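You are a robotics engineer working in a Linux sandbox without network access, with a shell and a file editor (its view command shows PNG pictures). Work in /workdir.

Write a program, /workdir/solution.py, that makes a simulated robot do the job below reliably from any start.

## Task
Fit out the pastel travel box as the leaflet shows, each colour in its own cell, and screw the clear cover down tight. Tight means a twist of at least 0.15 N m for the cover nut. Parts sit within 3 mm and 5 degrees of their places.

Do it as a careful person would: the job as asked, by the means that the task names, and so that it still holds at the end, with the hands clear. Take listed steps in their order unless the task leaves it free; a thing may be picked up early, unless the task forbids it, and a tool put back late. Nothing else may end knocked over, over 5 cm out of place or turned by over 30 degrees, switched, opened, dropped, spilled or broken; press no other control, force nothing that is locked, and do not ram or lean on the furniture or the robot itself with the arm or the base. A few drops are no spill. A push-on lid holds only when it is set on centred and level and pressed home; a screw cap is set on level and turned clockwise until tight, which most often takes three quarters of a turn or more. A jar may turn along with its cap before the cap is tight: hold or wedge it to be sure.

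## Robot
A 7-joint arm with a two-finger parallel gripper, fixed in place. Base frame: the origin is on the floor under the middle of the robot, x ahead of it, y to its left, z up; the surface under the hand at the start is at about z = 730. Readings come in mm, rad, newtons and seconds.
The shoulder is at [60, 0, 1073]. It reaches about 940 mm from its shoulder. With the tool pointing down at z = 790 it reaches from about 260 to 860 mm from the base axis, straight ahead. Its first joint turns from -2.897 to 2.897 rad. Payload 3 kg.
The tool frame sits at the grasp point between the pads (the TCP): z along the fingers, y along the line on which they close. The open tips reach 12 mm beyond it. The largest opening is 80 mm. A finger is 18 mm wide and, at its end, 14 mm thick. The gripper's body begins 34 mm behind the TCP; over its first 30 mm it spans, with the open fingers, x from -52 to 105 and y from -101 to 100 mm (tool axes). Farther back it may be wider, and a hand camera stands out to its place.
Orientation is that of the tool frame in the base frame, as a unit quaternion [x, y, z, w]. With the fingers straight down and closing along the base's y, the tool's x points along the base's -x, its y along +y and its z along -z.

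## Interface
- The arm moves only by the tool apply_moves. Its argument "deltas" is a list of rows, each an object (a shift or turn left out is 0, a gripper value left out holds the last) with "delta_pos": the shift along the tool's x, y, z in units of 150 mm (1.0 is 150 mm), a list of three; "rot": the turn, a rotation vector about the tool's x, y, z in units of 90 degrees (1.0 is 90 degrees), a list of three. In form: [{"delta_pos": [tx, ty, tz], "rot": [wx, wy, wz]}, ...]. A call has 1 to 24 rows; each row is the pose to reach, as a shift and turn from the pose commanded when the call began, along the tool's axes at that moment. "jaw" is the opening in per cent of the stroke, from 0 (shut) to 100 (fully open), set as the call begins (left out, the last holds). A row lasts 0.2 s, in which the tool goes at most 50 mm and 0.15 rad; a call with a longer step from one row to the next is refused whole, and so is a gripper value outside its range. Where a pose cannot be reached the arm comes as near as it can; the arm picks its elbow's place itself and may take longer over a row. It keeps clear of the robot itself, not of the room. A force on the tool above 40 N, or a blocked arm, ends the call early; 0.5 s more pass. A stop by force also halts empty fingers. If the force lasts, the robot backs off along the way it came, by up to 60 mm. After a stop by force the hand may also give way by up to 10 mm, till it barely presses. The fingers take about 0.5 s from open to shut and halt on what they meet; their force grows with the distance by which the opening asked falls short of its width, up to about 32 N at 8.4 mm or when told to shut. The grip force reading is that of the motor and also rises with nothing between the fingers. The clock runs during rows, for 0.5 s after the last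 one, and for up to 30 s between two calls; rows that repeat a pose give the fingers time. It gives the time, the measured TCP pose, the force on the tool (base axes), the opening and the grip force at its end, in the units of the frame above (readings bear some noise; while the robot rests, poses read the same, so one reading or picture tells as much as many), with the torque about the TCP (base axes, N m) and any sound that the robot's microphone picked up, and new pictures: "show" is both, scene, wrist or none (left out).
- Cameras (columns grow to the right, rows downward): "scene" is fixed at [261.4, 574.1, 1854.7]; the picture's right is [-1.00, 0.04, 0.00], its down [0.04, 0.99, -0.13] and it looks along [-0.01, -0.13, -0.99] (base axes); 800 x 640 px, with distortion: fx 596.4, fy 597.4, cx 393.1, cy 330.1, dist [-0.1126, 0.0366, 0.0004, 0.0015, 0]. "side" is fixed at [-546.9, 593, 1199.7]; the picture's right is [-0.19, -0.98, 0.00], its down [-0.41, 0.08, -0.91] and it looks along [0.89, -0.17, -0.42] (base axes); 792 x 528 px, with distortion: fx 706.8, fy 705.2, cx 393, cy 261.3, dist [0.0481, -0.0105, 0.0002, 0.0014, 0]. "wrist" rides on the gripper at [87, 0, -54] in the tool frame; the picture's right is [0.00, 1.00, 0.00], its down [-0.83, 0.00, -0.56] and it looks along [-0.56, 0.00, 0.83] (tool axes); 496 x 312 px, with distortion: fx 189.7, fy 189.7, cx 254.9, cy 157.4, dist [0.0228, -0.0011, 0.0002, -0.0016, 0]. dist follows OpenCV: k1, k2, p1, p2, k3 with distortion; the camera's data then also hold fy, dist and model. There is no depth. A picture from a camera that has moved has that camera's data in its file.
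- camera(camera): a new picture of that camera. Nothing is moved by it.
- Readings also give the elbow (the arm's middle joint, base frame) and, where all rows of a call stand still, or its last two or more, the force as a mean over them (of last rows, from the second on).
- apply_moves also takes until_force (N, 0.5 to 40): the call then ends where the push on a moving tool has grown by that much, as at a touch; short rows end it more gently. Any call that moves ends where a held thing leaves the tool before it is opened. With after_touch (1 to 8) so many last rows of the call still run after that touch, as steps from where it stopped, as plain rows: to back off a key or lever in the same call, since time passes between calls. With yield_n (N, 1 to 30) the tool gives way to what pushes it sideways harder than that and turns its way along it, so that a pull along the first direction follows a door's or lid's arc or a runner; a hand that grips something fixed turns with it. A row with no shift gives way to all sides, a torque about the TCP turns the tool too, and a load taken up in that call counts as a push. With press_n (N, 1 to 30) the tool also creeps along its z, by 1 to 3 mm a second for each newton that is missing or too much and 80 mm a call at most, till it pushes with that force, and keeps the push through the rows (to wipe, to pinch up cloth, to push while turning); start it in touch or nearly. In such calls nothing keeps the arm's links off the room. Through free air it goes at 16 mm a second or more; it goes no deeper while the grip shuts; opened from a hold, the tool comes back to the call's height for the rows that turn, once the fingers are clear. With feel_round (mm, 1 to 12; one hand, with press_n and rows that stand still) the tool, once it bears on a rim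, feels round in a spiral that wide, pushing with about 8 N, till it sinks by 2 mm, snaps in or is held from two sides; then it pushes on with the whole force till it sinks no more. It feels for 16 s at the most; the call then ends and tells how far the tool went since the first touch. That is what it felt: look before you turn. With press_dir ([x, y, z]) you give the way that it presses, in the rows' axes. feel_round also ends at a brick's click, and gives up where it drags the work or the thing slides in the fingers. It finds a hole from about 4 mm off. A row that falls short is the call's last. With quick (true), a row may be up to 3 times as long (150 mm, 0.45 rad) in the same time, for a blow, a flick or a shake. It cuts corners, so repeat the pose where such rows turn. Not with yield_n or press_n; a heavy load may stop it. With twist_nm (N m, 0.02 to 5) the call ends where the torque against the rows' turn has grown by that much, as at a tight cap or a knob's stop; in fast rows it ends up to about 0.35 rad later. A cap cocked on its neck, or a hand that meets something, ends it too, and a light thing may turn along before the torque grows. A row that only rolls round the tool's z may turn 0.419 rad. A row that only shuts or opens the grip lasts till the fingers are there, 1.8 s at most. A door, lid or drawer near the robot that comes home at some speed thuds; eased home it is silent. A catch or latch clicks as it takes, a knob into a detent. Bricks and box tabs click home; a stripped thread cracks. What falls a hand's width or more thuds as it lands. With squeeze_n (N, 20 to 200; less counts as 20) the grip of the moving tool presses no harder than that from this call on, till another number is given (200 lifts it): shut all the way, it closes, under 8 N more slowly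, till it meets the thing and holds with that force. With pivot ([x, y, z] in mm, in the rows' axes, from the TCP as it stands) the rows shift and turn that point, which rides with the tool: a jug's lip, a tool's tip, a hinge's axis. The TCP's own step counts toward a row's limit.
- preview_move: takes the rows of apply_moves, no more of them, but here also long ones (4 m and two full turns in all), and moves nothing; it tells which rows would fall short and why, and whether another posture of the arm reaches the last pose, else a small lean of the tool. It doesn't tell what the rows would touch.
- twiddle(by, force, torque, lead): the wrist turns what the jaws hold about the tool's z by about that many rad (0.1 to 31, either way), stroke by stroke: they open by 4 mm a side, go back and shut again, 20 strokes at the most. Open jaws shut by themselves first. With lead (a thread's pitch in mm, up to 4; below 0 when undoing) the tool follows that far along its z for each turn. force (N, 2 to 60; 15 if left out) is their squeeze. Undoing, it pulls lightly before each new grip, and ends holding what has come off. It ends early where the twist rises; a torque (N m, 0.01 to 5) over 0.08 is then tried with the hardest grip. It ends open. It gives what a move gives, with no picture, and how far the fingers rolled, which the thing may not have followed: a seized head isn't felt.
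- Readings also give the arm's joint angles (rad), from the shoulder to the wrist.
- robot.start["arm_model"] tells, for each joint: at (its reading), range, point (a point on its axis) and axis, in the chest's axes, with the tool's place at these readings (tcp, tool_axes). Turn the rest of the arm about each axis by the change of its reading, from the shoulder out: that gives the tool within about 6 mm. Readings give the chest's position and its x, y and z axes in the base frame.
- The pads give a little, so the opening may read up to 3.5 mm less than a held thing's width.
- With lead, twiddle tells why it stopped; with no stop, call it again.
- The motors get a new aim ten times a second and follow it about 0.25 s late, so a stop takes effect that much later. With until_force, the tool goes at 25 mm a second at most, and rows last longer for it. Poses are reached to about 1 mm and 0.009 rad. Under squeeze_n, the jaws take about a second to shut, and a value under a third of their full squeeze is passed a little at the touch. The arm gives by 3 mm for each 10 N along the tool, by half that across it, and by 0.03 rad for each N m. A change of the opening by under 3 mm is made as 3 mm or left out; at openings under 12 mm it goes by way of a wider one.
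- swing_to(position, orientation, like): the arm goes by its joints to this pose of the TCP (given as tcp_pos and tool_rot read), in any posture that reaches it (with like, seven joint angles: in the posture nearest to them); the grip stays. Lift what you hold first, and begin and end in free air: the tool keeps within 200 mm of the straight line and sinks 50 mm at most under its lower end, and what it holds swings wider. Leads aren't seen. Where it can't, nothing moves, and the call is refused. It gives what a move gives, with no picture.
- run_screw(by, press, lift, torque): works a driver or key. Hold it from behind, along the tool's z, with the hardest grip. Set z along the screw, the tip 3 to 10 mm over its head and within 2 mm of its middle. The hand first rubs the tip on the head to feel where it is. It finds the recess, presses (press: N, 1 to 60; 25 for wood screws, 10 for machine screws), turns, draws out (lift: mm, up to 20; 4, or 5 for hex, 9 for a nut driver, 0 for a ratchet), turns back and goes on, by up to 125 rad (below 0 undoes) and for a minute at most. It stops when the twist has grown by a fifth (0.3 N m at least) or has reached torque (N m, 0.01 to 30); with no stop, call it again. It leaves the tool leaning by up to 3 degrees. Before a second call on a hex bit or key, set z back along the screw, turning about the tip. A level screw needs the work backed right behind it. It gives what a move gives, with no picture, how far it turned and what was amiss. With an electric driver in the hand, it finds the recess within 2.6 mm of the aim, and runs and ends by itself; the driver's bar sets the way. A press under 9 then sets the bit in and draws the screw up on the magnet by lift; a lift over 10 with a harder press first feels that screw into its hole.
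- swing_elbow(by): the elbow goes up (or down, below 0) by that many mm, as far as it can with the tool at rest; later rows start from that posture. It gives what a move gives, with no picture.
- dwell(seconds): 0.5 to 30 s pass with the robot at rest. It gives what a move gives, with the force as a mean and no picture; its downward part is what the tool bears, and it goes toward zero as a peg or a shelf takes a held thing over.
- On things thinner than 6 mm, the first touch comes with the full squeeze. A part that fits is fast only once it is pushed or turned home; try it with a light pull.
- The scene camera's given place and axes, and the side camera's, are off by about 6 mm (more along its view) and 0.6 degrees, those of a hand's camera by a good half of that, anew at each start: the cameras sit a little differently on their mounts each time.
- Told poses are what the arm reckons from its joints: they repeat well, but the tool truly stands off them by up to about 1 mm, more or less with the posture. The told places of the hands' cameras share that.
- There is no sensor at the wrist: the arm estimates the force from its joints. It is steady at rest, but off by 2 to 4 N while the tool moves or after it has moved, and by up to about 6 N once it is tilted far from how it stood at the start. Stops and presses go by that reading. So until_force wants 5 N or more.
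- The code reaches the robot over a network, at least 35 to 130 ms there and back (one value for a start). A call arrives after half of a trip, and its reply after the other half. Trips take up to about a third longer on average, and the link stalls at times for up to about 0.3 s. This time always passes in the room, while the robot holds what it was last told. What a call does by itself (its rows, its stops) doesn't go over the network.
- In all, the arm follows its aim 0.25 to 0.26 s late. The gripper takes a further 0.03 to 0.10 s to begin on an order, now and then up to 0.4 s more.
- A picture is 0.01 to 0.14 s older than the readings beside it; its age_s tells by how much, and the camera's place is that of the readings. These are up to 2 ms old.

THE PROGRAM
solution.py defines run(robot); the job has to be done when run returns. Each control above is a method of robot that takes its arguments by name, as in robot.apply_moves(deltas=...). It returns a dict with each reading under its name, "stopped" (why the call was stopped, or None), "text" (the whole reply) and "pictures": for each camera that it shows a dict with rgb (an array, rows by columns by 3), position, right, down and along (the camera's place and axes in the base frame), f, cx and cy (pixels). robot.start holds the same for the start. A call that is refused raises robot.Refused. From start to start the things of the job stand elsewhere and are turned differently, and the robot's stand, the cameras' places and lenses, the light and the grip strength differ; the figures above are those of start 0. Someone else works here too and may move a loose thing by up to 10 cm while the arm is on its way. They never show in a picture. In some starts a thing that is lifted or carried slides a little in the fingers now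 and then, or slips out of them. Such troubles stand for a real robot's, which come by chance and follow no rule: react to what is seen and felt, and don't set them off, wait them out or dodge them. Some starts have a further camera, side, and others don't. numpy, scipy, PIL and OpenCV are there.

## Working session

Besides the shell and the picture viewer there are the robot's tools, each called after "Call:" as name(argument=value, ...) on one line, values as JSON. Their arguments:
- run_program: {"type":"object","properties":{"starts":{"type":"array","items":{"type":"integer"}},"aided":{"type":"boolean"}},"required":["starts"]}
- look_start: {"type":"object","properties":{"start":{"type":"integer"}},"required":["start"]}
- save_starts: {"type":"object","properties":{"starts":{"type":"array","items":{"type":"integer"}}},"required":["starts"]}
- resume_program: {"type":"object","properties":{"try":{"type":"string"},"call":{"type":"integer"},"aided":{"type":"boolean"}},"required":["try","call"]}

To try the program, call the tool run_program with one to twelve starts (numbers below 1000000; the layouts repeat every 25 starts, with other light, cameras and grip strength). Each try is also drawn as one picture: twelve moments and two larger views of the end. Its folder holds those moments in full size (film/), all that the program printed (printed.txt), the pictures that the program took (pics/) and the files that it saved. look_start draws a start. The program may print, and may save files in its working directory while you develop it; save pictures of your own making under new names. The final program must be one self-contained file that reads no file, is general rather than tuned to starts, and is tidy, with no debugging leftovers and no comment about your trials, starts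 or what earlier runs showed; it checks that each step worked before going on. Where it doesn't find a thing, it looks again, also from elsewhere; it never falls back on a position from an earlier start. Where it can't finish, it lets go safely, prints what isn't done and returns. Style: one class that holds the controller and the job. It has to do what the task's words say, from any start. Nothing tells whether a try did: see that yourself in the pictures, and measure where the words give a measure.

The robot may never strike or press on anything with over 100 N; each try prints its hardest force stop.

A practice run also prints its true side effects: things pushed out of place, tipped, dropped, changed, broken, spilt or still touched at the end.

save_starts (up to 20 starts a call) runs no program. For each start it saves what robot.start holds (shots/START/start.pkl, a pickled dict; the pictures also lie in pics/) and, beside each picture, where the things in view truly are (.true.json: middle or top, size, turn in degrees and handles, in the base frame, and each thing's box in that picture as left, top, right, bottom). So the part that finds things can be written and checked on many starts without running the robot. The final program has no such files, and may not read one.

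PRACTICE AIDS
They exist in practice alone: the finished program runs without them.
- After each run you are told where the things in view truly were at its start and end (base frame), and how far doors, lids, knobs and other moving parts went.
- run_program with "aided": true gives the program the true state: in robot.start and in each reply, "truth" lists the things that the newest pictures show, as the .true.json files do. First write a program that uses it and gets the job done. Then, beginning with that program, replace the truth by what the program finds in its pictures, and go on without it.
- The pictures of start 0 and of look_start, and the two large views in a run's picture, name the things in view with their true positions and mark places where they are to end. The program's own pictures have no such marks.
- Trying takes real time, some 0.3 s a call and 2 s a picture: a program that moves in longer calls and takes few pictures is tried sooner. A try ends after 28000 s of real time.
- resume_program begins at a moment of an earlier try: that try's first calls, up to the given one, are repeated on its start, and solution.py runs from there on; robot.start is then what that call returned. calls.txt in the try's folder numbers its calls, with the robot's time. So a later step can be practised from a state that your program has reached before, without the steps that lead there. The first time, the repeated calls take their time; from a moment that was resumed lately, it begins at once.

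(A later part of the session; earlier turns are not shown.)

Call:
run_program(starts=[324008,435009,546022,657013,768017,879019,980021,191011,202004,313020,424014,535002])

```text
start 324008: the program ran to its end; ended at 1288 s after 956 calls; force stops 0; side effects: none; picture: runs/086_start324008/film.png
truly, at the start (base frame, mm): pastel travel box middle [419.0, 422.0, 764.0], turned -44.0 degrees; short divider middle [363.0, 653.0, 747.0], turned -44.0 degrees; short divider middle [410.0, 571.0, 747.0], turned -39.0 degrees; short divider middle [582.0, 442.0, 747.0], turned -44.0 degrees; long divider middle [320.0, 275.0, 747.0], turned 138.0 degrees; long divider middle [343.0, 343.0, 747.0], turned -44.0 degrees; jumbo pastel middle [96.0, 744.0, 739.0], turned 56.0 degrees; jumbo pastel middle [99.0, 631.0, 748.0], turned -46.0 degrees; jumbo pastel middle [13.0, 576.0, 748.0], turned -61.0 degrees; jumbo pastel middle [1.0, 652.0, 739.0], turned 35.0 degrees; jumbo pastel middle [153.0, 677.0, 748.0], turned 8.0 degrees; jumbo pastel middle [317.0, 624.0, 748.0], turned 83.0 degrees; jumbo pastel middle [197.0, 610.0, 748.0], turned 25.0 degrees; jumbo pastel middle [331.0, 733.0, 748.0], turned -37.0 degrees; jumbo pastel middle [234.0, 514.0, 748.0], turned -84.0 degrees; jumbo pastel middle [265.0, 762.0, 748.0], turned 138.0 degrees
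truly, at the end (base frame, mm): pastel travel box middle [411.0, 409.0, 764.0], turned -44.0 degrees; short divider middle [418.0, 416.0, 755.0], turned -134.0 degrees; short divider middle [464.0, 372.0, 755.0], turned -134.0 degrees; short divider middle [372.0, 461.0, 755.0], turned 46.0 degrees; long divider middle [404.0, 403.0, 755.0], turned 136.0 degrees; long divider middle [431.0, 430.0, 755.0], turned -44.0 degrees; jumbo pastel middle [374.0, 511.0, 756.0], turned -43.0 degrees; jumbo pastel middle [421.0, 466.0, 756.0], turned -44.0 degrees; jumbo pastel middle [468.0, 421.0, 756.0], turned -44.0 degrees; jumbo pastel middle [514.0, 377.0, 756.0], turned -44.0 degrees; jumbo pastel middle [349.0, 482.0, 756.0], turned -43.0 degrees; jumbo pastel middle [396.0, 439.0, 756.0], turned 136.0 degrees; jumbo pastel middle [441.0, 394.0, 756.0], turned -44.0 degrees; jumbo pastel middle [487.0, 350.0, 756.0], turned -44.0 degrees; jumbo pastel middle [323.0, 456.0, 756.0], turned -44.0 degrees; jumbo pastel middle [369.0, 411.0, 756.0], turned 137.0 degrees
The box is fitted out and both nuts are tight.

start 435009: the program ran to its end; ended at 1203 s after 982 calls; force stops 0; side effects: none; picture: runs/086_start435009/film.png
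truly, at the start (base frame, mm): pastel travel box middle [442.0, 446.0, 764.0], turned -45.0 degrees; short divider middle [391.0, 678.0, 747.0], turned -45.0 degrees; short divider middle [499.0, 570.0, 747.0], turned -45.0 degrees; short divider middle [606.0, 462.0, 747.0], turned -45.0 degrees; long divider middle [306.0, 334.0, 747.0], turned 129.0 degrees; long divider middle [365.0, 369.0, 747.0], turned -45.0 degrees; jumbo pastel middle [71.0, 764.0, 739.0], turned 91.0 degrees; jumbo pastel middle [134.0, 551.0, 748.0], turned 11.0 degrees; jumbo pastel middle [286.0, 588.0, 748.0], turned -51.0 degrees; jumbo pastel middle [86.0, 592.0, 748.0], turned 13.0 degrees; jumbo pastel middle [157.0, 708.0, 748.0], turned -24.0 degrees; jumbo pastel middle [218.0, 820.0, 748.0], turned -14.0 degrees; jumbo pastel middle [35.0, 705.0, 739.0], turned -1.0 degrees; jumbo pastel middle [382.0, 768.0, 748.0], turned -56.0 degrees; jumbo pastel middle [214.0, 539.0, 748.0], turned 50.0 degrees; jumbo pastel middle [285.0, 707.0, 748.0], turned -41.0 degrees
truly, at the end (base frame, mm): pastel travel box middle [439.0, 447.0, 764.0], turned -45.0 degrees; short divider middle [401.0, 499.0, 755.0], turned -135.0 degrees; short divider middle [491.0, 409.0, 755.0], turned -135.0 degrees; short divider middle [446.0, 454.0, 755.0], turned 45.0 degrees; long divider middle [433.0, 441.0, 755.0], turned 135.0 degrees; long divider middle [459.0, 467.0, 755.0], turned -45.0 degrees; jumbo pastel middle [405.0, 549.0, 756.0], turned 136.0 degrees; jumbo pastel middle [450.0, 504.0, 756.0], turned -45.0 degrees; jumbo pastel middle [495.0, 458.0, 756.0], turned -45.0 degrees; jumbo pastel middle [541.0, 412.0, 756.0], turned -45.0 degrees; jumbo pastel middle [378.0, 522.0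, 756.0], turned -45.0 degrees; jumbo pastel middle [424.0, 476.0, 756.0], turned -45.0 degrees; jumbo pastel middle [469.0, 431.0, 756.0], turned -45.0 degrees; jumbo pastel middle [514.0, 386.0, 756.0], turned 135.0 degrees; jumbo pastel middle [352.0, 495.0, 756.0], turned -45.0 degrees; jumbo pastel middle [397.0, 449.0, 756.0], turned -45.0 degrees
The box is fitted out and both nuts are tight.

start 546022: the program ran to its end; ended at 1658 s after 1225 calls; force stops 0; side effects: none; picture: runs/086_start546022/film.png
truly, at the start (base frame, mm): pastel travel box middle [480.0, 414.0, 764.0], turned -45.0 degrees; short divider middle [382.0, 710.0, 747.0], turned -149.0 degrees; short divider middle [536.0, 539.0, 747.0], turned -45.0 degrees; short divider middle [644.0, 431.0, 747.0], turned -45.0 degrees; long divider middle [378.0, 312.0, 747.0], turned -45.0 degrees; long divider middle [403.0, 337.0, 747.0], turned -45.0 degrees; jumbo pastel middle [287.0, 611.0, 748.0], turned 158.0 degrees; jumbo pastel middle [6.0, 651.0, 739.0], turned 131.0 degrees; jumbo pastel middle [74.0, 784.0, 739.0], turned -15.0 degrees; jumbo pastel middle [225.0, 485.0, 748.0], turned -170.0 degrees; jumbo pastel middle [138.0, 545.0, 748.0], turned 108.0 degrees; jumbo pastel middle [285.0, 703.0, 748.0], turned 115.0 degrees; jumbo pastel middle [210.0, 652.0, 748.0], turned -38.0 degrees; jumbo pastel middle [377.0, 625.0, 748.0], turned 81.0 degrees; jumbo pastel middle [109.0, 716.0, 739.0], turned -3.0 degrees; jumbo pastel middle [268.0, 787.0, 748.0], turned 38.0 degrees
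truly, at the end (base frame, mm): pastel travel box middle [480.0, 416.0, 764.0], turned -45.0 degrees; short divider middle [532.0, 378.0, 755.0], turned -135.0 degrees; short divider middle [487.0, 423.0, 755.0], turned -135.0 degrees; short divider middle [442.0, 468.0, 755.0], turned -135.0 degrees; long divider middle [474.0, 410.0, 755.0], turned -45.0 degrees; long divider middle [500.0, 437.0, 755.0], turned -45.0 degrees; jumbo pastel middle [446.0, 517.0, 756.0], turned 135.0 degrees; jumbo pastel middle [492.0, 472.0, 756.0], turned 135.0 degrees; jumbo pastel middle [537.0, 427.0, 756.0], turned -45.0 degrees; jumbo pastel middle [581.0, 382.0, 756.0], turned 135.0 degrees; jumbo pastel middle [419.0, 491.0, 756.0], turned 135.0 degrees; jumbo pastel middle [465.0, 445.0, 756.0], turned 135.0 degrees; jumbo pastel middle [510.0, 400.0, 756.0], turned -45.0 degrees; jumbo pastel middle [555.0, 356.0, 756.0], turned 135.0 degrees; jumbo pastel middle [392.0, 465.0, 756.0], turned -45.0 degrees; jumbo pastel middle [437.0, 419.0, 756.0], turned -45.0 degrees
The box is fitted out and both nuts are tight.

start 657013: the program ran to its end; ended at 1206 s after 972 calls; force stops 0; side effects: none; picture: runs/086_start657013/film.png
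truly, at the start (base frame, mm): pastel travel box middle [538.0, 472.0, 764.0], turned -44.0 degrees; short divider middle [388.0, 748.0, 747.0], turned -48.0 degrees; short divider middle [594.0, 596.0, 747.0], turned -44.0 degrees; short divider middle [702.0, 490.0, 747.0], turned -44.0 degrees; long divider middle [452.0, 333.0, 747.0], turned -50.0 degrees; long divider middle [462.0, 393.0, 747.0], turned -44.0 degrees; jumbo pastel middle [198.0, 705.0, 748.0], turned 171.0 degrees; jumbo pastel middle [260.0, 566.0, 748.0], turned -146.0 degrees; jumbo pastel middle [346.0, 643.0, 748.0], turned -73.0 degrees; jumbo pastel middle [191.0, 564.0, 748.0], turned -45.0 degrees; jumbo pastel middle [223.0, 617.0, 748.0], turned 46.0 degrees; jumbo pastel middle [429.0, 762.0, 748.0], turned -59.0 degrees; jumbo pastel middle [289.0, 704.0, 748.0], turned 133.0 degrees; jumbo pastel middle [422.0, 655.0, 748.0], turned -49.0 degrees; jumbo pastel middle [339.0, 569.0, 748.0], turned -40.0 degrees; jumbo pastel middle [272.0, 806.0, 747.0], turned 77.0 degrees
truly, at the end (base frame, mm): pastel travel box middle [538.0, 472.0, 764.0], turned -45.0 degrees; short divider middle [590.0, 434.0, 755.0], turned -135.0 degrees; short divider middle [499.0, 524.0, 755.0], turned 45.0 degrees; short divider middle [545.0, 479.0, 755.0], turned 45.0 degrees; long divider middle [532.0, 465.0, 755.0], turned -45.0 degrees; long divider middle [558.0, 493.0, 755.0], turned -45.0 degrees; jumbo pastel middle [503.0, 573.0, 756.0], turned 135.0 degrees; jumbo pastel middle [550.0, 528.0, 756.0], turned 135.0 degrees; jumbo pastel middle [595.0, 483.0, 756.0], turned -45.0 degrees; jumbo pastel middle [640.0, 438.0, 756.0], turned -45.0 degrees; jumbo pastel middle [476.0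, 547.0, 756.0], turned -45.0 degrees; jumbo pastel middle [522.0, 500.0, 756.0], turned -44.0 degrees; jumbo pastel middle [568.0, 456.0, 756.0], turned 135.0 degrees; jumbo pastel middle [614.0, 411.0, 756.0], turned -44.0 degrees; jumbo pastel middle [450.0, 519.0, 756.0], turned -45.0 degrees; jumbo pastel middle [496.0, 474.0, 756.0], turned -45.0 degrees
The box is fitted out and both nuts are tight.

start 768017: the program ran to its end; ended at 1324 s after 1000 calls; force stops 0; side effects: none; picture: runs/086_start768017/film.png
truly, at the start (base frame, mm): pastel travel box middle [535.0, 422.0, 764.0], turned -45.0 degrees; short divider middle [244.0, 815.0, 738.0], turned -118.0 degrees; short divider middle [592.0, 547.0, 747.0], turned -45.0 degrees; short divider middle [699.0, 439.0, 747.0], turned -45.0 degrees; long divider middle [433.0, 320.0, 747.0], turned -45.0 degrees; long divider middle [458.0, 345.0, 747.0], turned -45.0 degrees; jumbo pastel middle [321.0, 622.0, 748.0], turned -46.0 degrees; jumbo pastel middle [313.0, 484.0, 748.0], turned -58.0 degrees; jumbo pastel middle [421.0, 593.0, 748.0], turned 1.0 degrees; jumbo pastel middle [221.0, 565.0, 748.0], turned 68.0 degrees; jumbo pastel middle [298.0, 713.0, 748.0], turned 117.0 degrees; jumbo pastel middle [487.0, 640.0, 748.0], turned 145.0 degrees; jumbo pastel middle [224.0, 701.0, 748.0], turned -54.0 degrees; jumbo pastel middle [382.0, 776.0, 748.0], turned 51.0 degrees; jumbo pastel middle [337.0, 522.0, 748.0], turned -41.0 degrees; jumbo pastel middle [453.0, 749.0, 748.0], turned 6.0 degrees
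truly, at the end (base frame, mm): pastel travel box middle [535.0, 424.0, 764.0], turned -45.0 degrees; short divider middle [588.0, 385.0, 755.0], turned -135.0 degrees; short divider middle [543.0, 430.0, 755.0], turned -135.0 degrees; short divider middle [497.0, 476.0, 755.0], turned 45.0 degrees; long divider middle [529.0, 417.0, 755.0], turned -45.0 degrees; long divider middle [556.0, 444.0, 755.0], turned -45.0 degrees; jumbo pastel middle [502.0, 525.0, 756.0], turned -45.0 degrees; jumbo pastel middle [547.0, 480.0, 756.0], turned -45.0 degrees; jumbo pastel middle [592.0, 435.0, 756.0], turned -45.0 degrees; jumbo pastel middle [637.0, 389.0, 756.0], turned -46.0 degrees; jumbo pastel middle [476.0, 499.0, 756.0], turned 135.0 degrees; jumbo pastel middle [521.0, 453.0, 756.0], turned 135.0 degrees; jumbo pastel middle [566.0, 407.0, 756.0], turned -45.0 degrees; jumbo pastel middle [610.0, 363.0, 756.0], turned -45.0 degrees; jumbo pastel middle [449.0, 472.0, 756.0], turned -45.0 degrees; jumbo pastel middle [493.0, 428.0, 756.0], turned -45.0 degrees
The box is fitted out and both nuts are tight.

start 879019: the program ran to its end; ended at 1550 s after 1141 calls; force stops 0; side effects: none; picture: runs/086_start879019/film.png
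truly, at the start (base frame, mm): pastel travel box middle [577.0, 120.0, 764.0], turned -90.0 degrees; short divider middle [694.0, 392.0, 747.0], turned -120.0 degrees; short divider middle [705.0, 168.0, 747.0], turned -90.0 degrees; short divider middle [705.0, 16.0, 747.0], turned -90.0 degrees; long divider middle [432.0, 120.0, 747.0], turned -90.0 degrees; long divider middle [468.0, 120.0, 747.0], turned -90.0 degrees; jumbo pastel middle [463.0, 479.0, 748.0], turned 87.0 degrees; jumbo pastel middle [502.0, 356.0, 748.0], turned 36.0 degrees; jumbo pastel middle [569.0, 359.0, 748.0], turned -123.0 degrees; jumbo pastel middle [415.0, 511.0, 748.0], turned -122.0 degrees; jumbo pastel middle [577.0, 429.0, 748.0], turned 61.0 degrees; jumbo pastel middle [686.0, 493.0, 748.0], turned 171.0 degrees; jumbo pastel middle [488.0, 599.0, 739.0], turned -91.0 degrees; jumbo pastel middle [670.0, 572.0, 739.0], turned -18.0 degrees; jumbo pastel middle [622.0, 612.0, 739.0], turned -139.0 degrees; jumbo pastel middle [743.0, 470.0, 748.0], turned 73.0 degrees
truly, at the end (base frame, mm): pastel travel box middle [578.0, 118.0, 764.0], turned -90.0 degrees; short divider middle [588.0, 54.0, 755.0], turned -180.0 degrees; short divider middle [587.0, 182.0, 755.0], turned 0.0 degrees; short divider middle [587.0, 118.0, 755.0], turned 0.0 degrees; long divider middle [568.0, 118.0, 755.0], turned -89.0 degrees; long divider middle [606.0, 118.0, 755.0], turned -90.0 degrees; jumbo pastel middle [624.0, 214.0, 756.0], turned 90.0 degrees; jumbo pastel middle [625.0, 150.0, 756.0], turned 91.0 degrees; jumbo pastel middle [626.0, 85.0, 756.0], turned -89.0 degrees; jumbo pastel middle [626.0, 22.0, 756.0], turned -89.0 degrees; jumbo pastel middle [587.0, 214.0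, 756.0], turned 92.0 degrees; jumbo pastel middle [587.0, 151.0, 756.0], turned 91.0 degrees; jumbo pastel middle [588.0, 86.0, 756.0], turned -89.0 degrees; jumbo pastel middle [588.0, 22.0, 756.0], turned 91.0 degrees; jumbo pastel middle [549.0, 215.0, 756.0], turned -89.0 degrees; jumbo pastel middle [549.0, 150.0, 756.0], turned 91.0 degrees
The box is fitted out and both nuts are tight.

start 980021: the program ran to its end; ended at 1237 s after 958 calls; force stops 0; side effects: none; picture: runs/086_start980021/film.png
truly, at the start (base frame, mm): pastel travel box middle [500.0, 387.0, 764.0], turned -45.0 degrees; short divider middle [380.0, 636.0, 747.0], turned -59.0 degrees; short divider middle [556.0, 511.0, 747.0], turned -45.0 degrees; short divider middle [570.0, 191.0, 747.0], turned -128.0 degrees; long divider middle [397.0, 284.0, 747.0], turned -45.0 degrees; long divider middle [423.0, 310.0, 747.0], turned -45.0 degrees; jumbo pastel middle [238.0, 432.0, 748.0], turned -27.0 degrees; jumbo pastel middle [184.0, 771.0, 739.0], turned -53.0 degrees; jumbo pastel middle [133.0, 626.0, 746.0], turned 148.0 degrees; jumbo pastel middle [165.0, 686.0, 739.0], turned -145.0 degrees; jumbo pastel middle [173.0, 529.0, 748.0], turned -19.0 degrees; jumbo pastel middle [328.0, 629.0, 748.0], turned -48.0 degrees; jumbo pastel middle [223.0, 614.0, 748.0], turned -133.0 degrees; jumbo pastel middle [280.0, 747.0, 748.0], turned 77.0 degrees; jumbo pastel middle [363.0, 544.0, 748.0], turned 169.0 degrees; jumbo pastel middle [368.0, 726.0, 748.0], turned -126.0 degrees
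truly, at the end (base frame, mm): pastel travel box middle [500.0, 386.0, 764.0], turned -46.0 degrees; short divider middle [507.0, 393.0, 755.0], turned -136.0 degrees; short divider middle [462.0, 438.0, 755.0], turned 44.0 degrees; short divider middle [552.0, 347.0, 755.0], turned -136.0 degrees; long divider middle [494.0, 379.0, 755.0], turned -46.0 degrees; long divider middle [521.0, 406.0, 755.0], turned -46.0 degrees; jumbo pastel middle [467.0, 487.0, 756.0], turned -46.0 degrees; jumbo pastel middle [512.0, 441.0, 756.0], turned -46.0 degrees; jumbo pastel middle [556.0, 396.0, 756.0], turned 135.0 degrees; jumbo pastel middle [601.0, 350.0, 756.0], turned 134.0 degrees; jumbo pastel middle [440.0, 461.0, 756.0], turned -46.0 degrees; jumbo pastel middle [485.0, 415.0, 756.0], turned -45.0 degrees; jumbo pastel middle [530.0, 370.0, 756.0], turned 134.0 degrees; jumbo pastel middle [574.0, 324.0, 756.0], turned -46.0 degrees; jumbo pastel middle [413.0, 435.0, 756.0], turned 134.0 degrees; jumbo pastel middle [457.0, 389.0, 756.0], turned 135.0 degrees
The box is fitted out and both nuts are tight.

start 191011: the program ran to its end; ended at 1365 s after 1015 calls; force stops 0; side effects: none; picture: runs/086_start191011/film.png
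truly, at the start (base frame, mm): pastel travel box middle [594.0, 15.0, 764.0], turned -89.0 degrees; short divider middle [696.0, 130.0, 747.0], turned -82.0 degrees; short divider middle [721.0, 64.0, 747.0], turned -89.0 degrees; short divider middle [723.0, -88.0, 747.0], turned -89.0 degrees; long divider middle [449.0, 13.0, 747.0], turned -89.0 degrees; long divider middle [485.0, 13.0, 747.0], turned -89.0 degrees; jumbo pastel middle [581.0, 307.0, 748.0], turned -90.0 degrees; jumbo pastel middle [603.0, 414.0, 748.0], turned -24.0 degrees; jumbo pastel middle [531.0, 286.0, 748.0], turned -154.0 degrees; jumbo pastel middle [449.0, 346.0, 748.0], turned -58.0 degrees; jumbo pastel middle [446.0, 241.0, 748.0], turned 89.0 degrees; jumbo pastel middle [733.0, 320.0, 748.0], turned -139.0 degrees; jumbo pastel middle [451.0, 507.0, 739.0], turned 178.0 degrees; jumbo pastel middle [667.0, 315.0, 748.0], turned -160.0 degrees; jumbo pastel middle [522.0, 225.0, 748.0], turned -85.0 degrees; jumbo pastel middle [692.0, 245.0, 748.0], turned -34.0 degrees
truly, at the end (base frame, mm): pastel travel box middle [586.0, 20.0, 764.0], turned -89.0 degrees; short divider middle [596.0, -43.0, 755.0], turned -179.0 degrees; short divider middle [595.0, 85.0, 755.0], turned 1.0 degrees; short divider middle [595.0, 21.0, 755.0], turned 1.0 degrees; long divider middle [577.0, 21.0, 755.0], turned -89.0 degrees; long divider middle [615.0, 21.0, 755.0], turned -89.0 degrees; jumbo pastel middle [632.0, 116.0, 756.0], turned -89.0 degrees; jumbo pastel middle [633.0, 54.0, 756.0], turned -89.0 degrees; jumbo pastel middle [634.0, -11.0, 756.0], turned 90.0 degrees; jumbo pastel middle [635.0, -74.0, 756.0], turned -89.0 degrees; jumbo pastel middle [595.0, 116.0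, 756.0], turned 91.0 degrees; jumbo pastel middle [596.0, 52.0, 756.0], turned -89.0 degrees; jumbo pastel middle [597.0, -11.0, 756.0], turned 90.0 degrees; jumbo pastel middle [597.0, -74.0, 756.0], turned 91.0 degrees; jumbo pastel middle [556.0, 116.0, 756.0], turned -89.0 degrees; jumbo pastel middle [558.0, 53.0, 756.0], turned -89.0 degrees
The box is fitted out and both nuts are tight.

start 202004: the program ran to its end; ended at 1271 s after 991 calls; force stops 0; side effects: none; picture: runs/086_start202004/film.png
truly, at the start (base frame, mm): pastel travel box middle [493.0, -323.0, 764.0], turned -135.0 degrees; short divider middle [917.0, -109.0, 738.0], turned 124.0 degrees; short divider middle [617.0, -380.0, 747.0], turned -135.0 degrees; short divider middle [510.0, -487.0, 747.0], turned -135.0 degrees; long divider middle [390.0, -221.0, 747.0], turned -135.0 degrees; long divider middle [416.0, -246.0, 747.0], turned -135.0 degrees; jumbo pastel middle [861.0, 78.0, 739.0], turned 76.0 degrees; jumbo pastel middle [692.0, -61.0, 748.0], turned 57.0 degrees; jumbo pastel middle [611.0, -130.0, 748.0], turned -8.0 degrees; jumbo pastel middle [697.0, 64.0, 748.0], turned -45.0 degrees; jumbo pastel middle [635.0, 8.0, 748.0], turned 18.0 degrees; jumbo pastel middle [812.0, -269.0, 748.0], turned -39.0 degrees; jumbo pastel middle [579.0, -67.0, 748.0], turned -44.0 degrees; jumbo pastel middle [723.0, -244.0, 748.0], turned -33.0 degrees; jumbo pastel middle [541.0, -111.0, 748.0], turned -108.0 degrees; jumbo pastel middle [846.0, -185.0, 748.0], turned -100.0 degrees
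truly, at the end (base frame, mm): pastel travel box middle [492.0, -321.0, 764.0], turned -135.0 degrees; short divider middle [454.0, -373.0, 755.0], turned 135.0 degrees; short divider middle [544.0, -283.0, 755.0], turned -45.0 degrees; short divider middle [499.0, -328.0, 755.0], turned -45.0 degrees; long divider middle [486.0, -315.0, 755.0], turned -135.0 degrees; long divider middle [513.0, -341.0, 755.0], turned -135.0 degrees; jumbo pastel middle [593.0, -288.0, 756.0], turned 45.0 degrees; jumbo pastel middle [548.0, -333.0, 756.0], turned 45.0 degrees; jumbo pastel middle [503.0, -377.0, 756.0], turned 45.0 degrees; jumbo pastel middle [458.0, -422.0, 756.0], turned -135.0 degrees; jumbo pastel middle [567.0, -261.0, 756.0], turned 44.0 degrees; jumbo pastel middle [522.0, -305.0, 756.0], turned -135.0 degrees; jumbo pastel middle [477.0, -350.0, 756.0], turned -135.0 degrees; jumbo pastel middle [431.0, -396.0, 756.0], turned -135.0 degrees; jumbo pastel middle [540.0, -234.0, 756.0], turned -135.0 degrees; jumbo pastel middle [496.0, -277.0, 756.0], turned -135.0 degrees
The box is fitted out and both nuts are tight.

start 313020: the program ran to its end; ended at 1336 s after 1037 calls; force stops 0; side effects: none; picture: runs/086_start313020/film.png
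truly, at the start (base frame, mm): pastel travel box middle [499.0, 362.0, 764.0], turned -48.0 degrees; short divider middle [365.0, 747.0, 747.0], turned -177.0 degrees; short divider middle [576.0, 422.0, 747.0], turned 134.0 degrees; short divider middle [663.0, 371.0, 747.0], turned -48.0 degrees; long divider middle [391.0, 265.0, 747.0], turned -48.0 degrees; long divider middle [418.0, 289.0, 747.0], turned -48.0 degrees; jumbo pastel middle [158.0, 483.0, 748.0], turned -46.0 degrees; jumbo pastel middle [50.0, 599.0, 739.0], turned -158.0 degrees; jumbo pastel middle [369.0, 501.0, 748.0], turned -126.0 degrees; jumbo pastel middle [210.0, 676.0, 747.0], turned -45.0 degrees; jumbo pastel middle [206.0, 492.0, 748.0], turned -51.0 degrees; jumbo pastel middle [339.0, 613.0, 748.0], turned -51.0 degrees; jumbo pastel middle [215.0, 603.0, 748.0], turned 161.0 degrees; jumbo pastel middle [454.0, 597.0, 748.0], turned 92.0 degrees; jumbo pastel middle [311.0, 526.0, 748.0], turned 39.0 degrees; jumbo pastel middle [442.0, 684.0, 748.0], turned 120.0 degrees
truly, at the end (base frame, mm): pastel travel box middle [489.0, 351.0, 764.0], turned -48.0 degrees; short divider middle [539.0, 311.0, 755.0], turned -138.0 degrees; short divider middle [496.0, 358.0, 755.0], turned 42.0 degrees; short divider middle [453.0, 406.0, 755.0], turned 42.0 degrees; long divider middle [482.0, 345.0, 755.0], turned -48.0 degrees; long divider middle [510.0, 371.0, 755.0], turned -48.0 degrees; jumbo pastel middle [460.0, 454.0, 756.0], turned -47.0 degrees; jumbo pastel middle [503.0, 407.0, 756.0], turned 132.0 degrees; jumbo pastel middle [546.0, 360.0, 756.0], turned 132.0 degrees; jumbo pastel middle [590.0, 311.0, 756.0], turned -48.0 degrees; jumbo pastel middle [432.0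, 429.0, 756.0], turned -48.0 degrees; jumbo pastel middle [475.0, 381.0, 756.0], turned -48.0 degrees; jumbo pastel middle [518.0, 334.0, 756.0], turned 132.0 degrees; jumbo pastel middle [562.0, 286.0, 756.0], turned 132.0 degrees; jumbo pastel middle [404.0, 403.0, 756.0], turned -48.0 degrees; jumbo pastel middle [447.0, 356.0, 756.0], turned 132.0 degrees
The box is fitted out and both nuts are tight.

start 424014: the program ran to its end; ended at 1261 s after 996 calls; force stops 0; side effects: none; picture: runs/086_start424014/film.png
truly, at the start (base frame, mm): pastel travel box middle [359.0, 458.0, 764.0], turned -45.0 degrees; short divider middle [274.0, 794.0, 747.0], turned 48.0 degrees; short divider middle [448.0, 513.0, 747.0], turned -40.0 degrees; short divider middle [523.0, 474.0, 747.0], turned -45.0 degrees; long divider middle [256.0, 355.0, 747.0], turned -45.0 degrees; long divider middle [281.0, 380.0, 747.0], turned -45.0 degrees; jumbo pastel middle [156.0, 675.0, 748.0], turned 42.0 degrees; jumbo pastel middle [5.0, 598.0, 748.0], turned -36.0 degrees; jumbo pastel middle [112.0, 598.0, 748.0], turned 36.0 degrees; jumbo pastel middle [-33.0, 750.0, 739.0], turned 135.0 degrees; jumbo pastel middle [71.0, 547.0, 748.0], turned -150.0 degrees; jumbo pastel middle [220.0, 721.0, 748.0], turned -33.0 degrees; jumbo pastel middle [50.0, 836.0, 739.0], turned 12.0 degrees; jumbo pastel middle [245.0, 642.0, 748.0], turned -49.0 degrees; jumbo pastel middle [160.0, 557.0, 748.0], turned -41.0 degrees; jumbo pastel middle [153.0, 803.0, 748.0], turned 0.0 degrees
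truly, at the end (base frame, mm): pastel travel box middle [346.0, 441.0, 764.0], turned -45.0 degrees; short divider middle [398.0, 403.0, 755.0], turned 45.0 degrees; short divider middle [353.0, 448.0, 755.0], turned 45.0 degrees; short divider middle [308.0, 494.0, 755.0], turned 45.0 degrees; long divider middle [340.0, 435.0, 755.0], turned -45.0 degrees; long divider middle [367.0, 462.0, 755.0], turned -45.0 degrees; jumbo pastel middle [314.0, 542.0, 756.0], turned 135.0 degrees; jumbo pastel middle [359.0, 497.0, 756.0], turned -45.0 degrees; jumbo pastel middle [402.0, 452.0, 756.0], turned -46.0 degrees; jumbo pastel middle [447.0, 407.0, 756.0], turned 134.0 degrees; jumbo pastel middle [287.0, 515.0, 756.0], turned -45.0 degrees; jumbo pastel middle [331.0, 470.0, 756.0], turned -46.0 degrees; jumbo pastel middle [376.0, 425.0, 756.0], turned -46.0 degrees; jumbo pastel middle [421.0, 379.0, 756.0], turned -46.0 degrees; jumbo pastel middle [259.0, 490.0, 756.0], turned -46.0 degrees; jumbo pastel middle [304.0, 443.0, 756.0], turned -45.0 degrees
The box is fitted out and both nuts are tight.

start 535002: the program ran to its end; ended at 1319 s after 1022 calls; force stops 0; side effects: none; picture: runs/086_start535002/film.png
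truly, at the start (base frame, mm): pastel travel box middle [436.0, 391.0, 764.0], turned -44.0 degrees; short divider middle [382.0, 622.0, 747.0], turned -44.0 degrees; short divider middle [491.0, 516.0, 747.0], turned -44.0 degrees; short divider middle [599.0, 410.0, 747.0], turned -44.0 degrees; long divider middle [334.0, 287.0, 747.0], turned -44.0 degrees; long divider middle [359.0, 313.0, 747.0], turned -44.0 degrees; jumbo pastel middle [173.0, 686.0, 748.0], turned 100.0 degrees; jumbo pastel middle [220.0, 611.0, 748.0], turned 78.0 degrees; jumbo pastel middle [278.0, 531.0, 748.0], turned -50.0 degrees; jumbo pastel middle [46.0, 526.0, 748.0], turned 148.0 degrees; jumbo pastel middle [124.0, 725.0, 739.0], turned -151.0 degrees; jumbo pastel middle [243.0, 692.0, 748.0], turned 117.0 degrees; jumbo pastel middle [160.0, 545.0, 748.0], turned -55.0 degrees; jumbo pastel middle [318.0, 704.0, 748.0], turned -94.0 degrees; jumbo pastel middle [301.0, 577.0, 748.0], turned -45.0 degrees; jumbo pastel middle [201.0, 748.0, 748.0], turned 163.0 degrees
truly, at the end (base frame, mm): pastel travel box middle [441.0, 387.0, 764.0], turned -45.0 degrees; short divider middle [402.0, 439.0, 755.0], turned -135.0 degrees; short divider middle [493.0, 349.0, 755.0], turned -135.0 degrees; short divider middle [448.0, 394.0, 755.0], turned 45.0 degrees; long divider middle [435.0, 380.0, 755.0], turned -45.0 degrees; long divider middle [461.0, 407.0, 755.0], turned -45.0 degrees; jumbo pastel middle [407.0, 488.0, 756.0], turned 135.0 degrees; jumbo pastel middle [452.0, 444.0, 756.0], turned 135.0 degrees; jumbo pastel middle [498.0, 398.0, 756.0], turned -45.0 degrees; jumbo pastel middle [543.0, 353.0, 756.0], turned 135.0 degrees; jumbo pastel middle [379.0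, 462.0, 756.0], turned 135.0 degrees; jumbo pastel middle [425.0, 415.0, 756.0], turned 136.0 degrees; jumbo pastel middle [471.0, 371.0, 756.0], turned -45.0 degrees; jumbo pastel middle [516.0, 327.0, 756.0], turned 136.0 degrees; jumbo pastel middle [353.0, 434.0, 756.0], turned -44.0 degrees; jumbo pastel middle [398.0, 389.0, 756.0], turned 135.0 degrees
The box is fitted out and both nuts are tight.
```

```bash
cd /workdir && cmp solution.py /tmp/final_086.py && echo same && timeout 120 python dev/ends.py 086; ls /tmp/ends_086.png /tmp/before_086_* 2>/dev/null; ls runs/086; cat dev/te.py | head -60
```

```text
same
runs/086_start191011 158 screwing runs [(604, 732), (732, 821), (849, 977), (977, 1064)] surveys at []
runs/086_start202004 156 screwing runs [(587, 717), (717, 806), (827, 956), (956, 1042)] surveys at []
runs/086_start313020 183 screwing runs [(630, 759), (759, 846), (869, 997), (997, 1084)] surveys at [558]
runs/086_start324008 153 screwing runs [(549, 678), (678, 766), (790, 919), (919, 1005)] surveys at []
runs/086_start424014 161 screwing runs [(591, 720), (720, 807), (831, 959), (959, 1046)] surveys at []
runs/086_start435009 156 screwing runs [(573, 702), (702, 790), (814, 942), (942, 1030)] surveys at []
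runs/086_start535002 181 screwing runs [(618, 747), (747, 833), (857, 985), (985, 1071)] surveys at [195]
runs/086_start546022 262 screwing runs [(762, 890), (890, 976), (1063, 1190), (1190, 1278)] surveys at [98, 609, 693, 993]
runs/086_start657013 154 screwing runs [(567, 696), (696, 783), (804, 933), (933, 1021)] surveys at []
runs/086_start768017 158 screwing runs [(594, 723), (723, 811), (834, 962), (962, 1051)] surveys at []
runs/086_start879019 214 screwing runs [(740, 868), (868, 954), (976, 1103), (1103, 1191)] surveys at [238, 334]
runs/086_start980021 153 screwing runs [(552, 681), (681, 768), (795, 924), (924, 1010)] surveys at []
/tmp/before_086_0.png
/tmp/before_086_1.png
/tmp/ends_086.png
# te.py: lines "start: dividers (3 short, 2 long) ; pastels" as x y pairs -> pastel errors in the dividers' frame
import sys,numpy as np
for l in sys.stdin:
    if ':' not in l: continue
    n,r=l.split(':'); d,p=(np.array(s.split(),float).reshape(-1,2) for s in r.split(';'))
    c=d.mean(0); ex=p[3]-p[0]+p[7]-p[4]; ex/=np.linalg.norm(ex); s=d[:3]-c; a=s[np.argmax(s@ex)]-s[np.argmin(s@ex)]
    ex=ex+a/np.linalg.norm(a)*.5; ex/=np.linalg.norm(ex); ey=np.array([-ex[1],ex[0]])
    e=np.c_[(p-c)@ex,(p-c)@ey]-[(x,y) for y in (38,0,-38) for x in (-96,-32,32,96)][:len(p)]
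    print(n,'max %.1f'%np.linalg.norm(e,axis=1).max(),' '.join('%.1f,%.1f'%tuple(v) for v in e))ls: cannot access 'runs/086': No such file or directory
```

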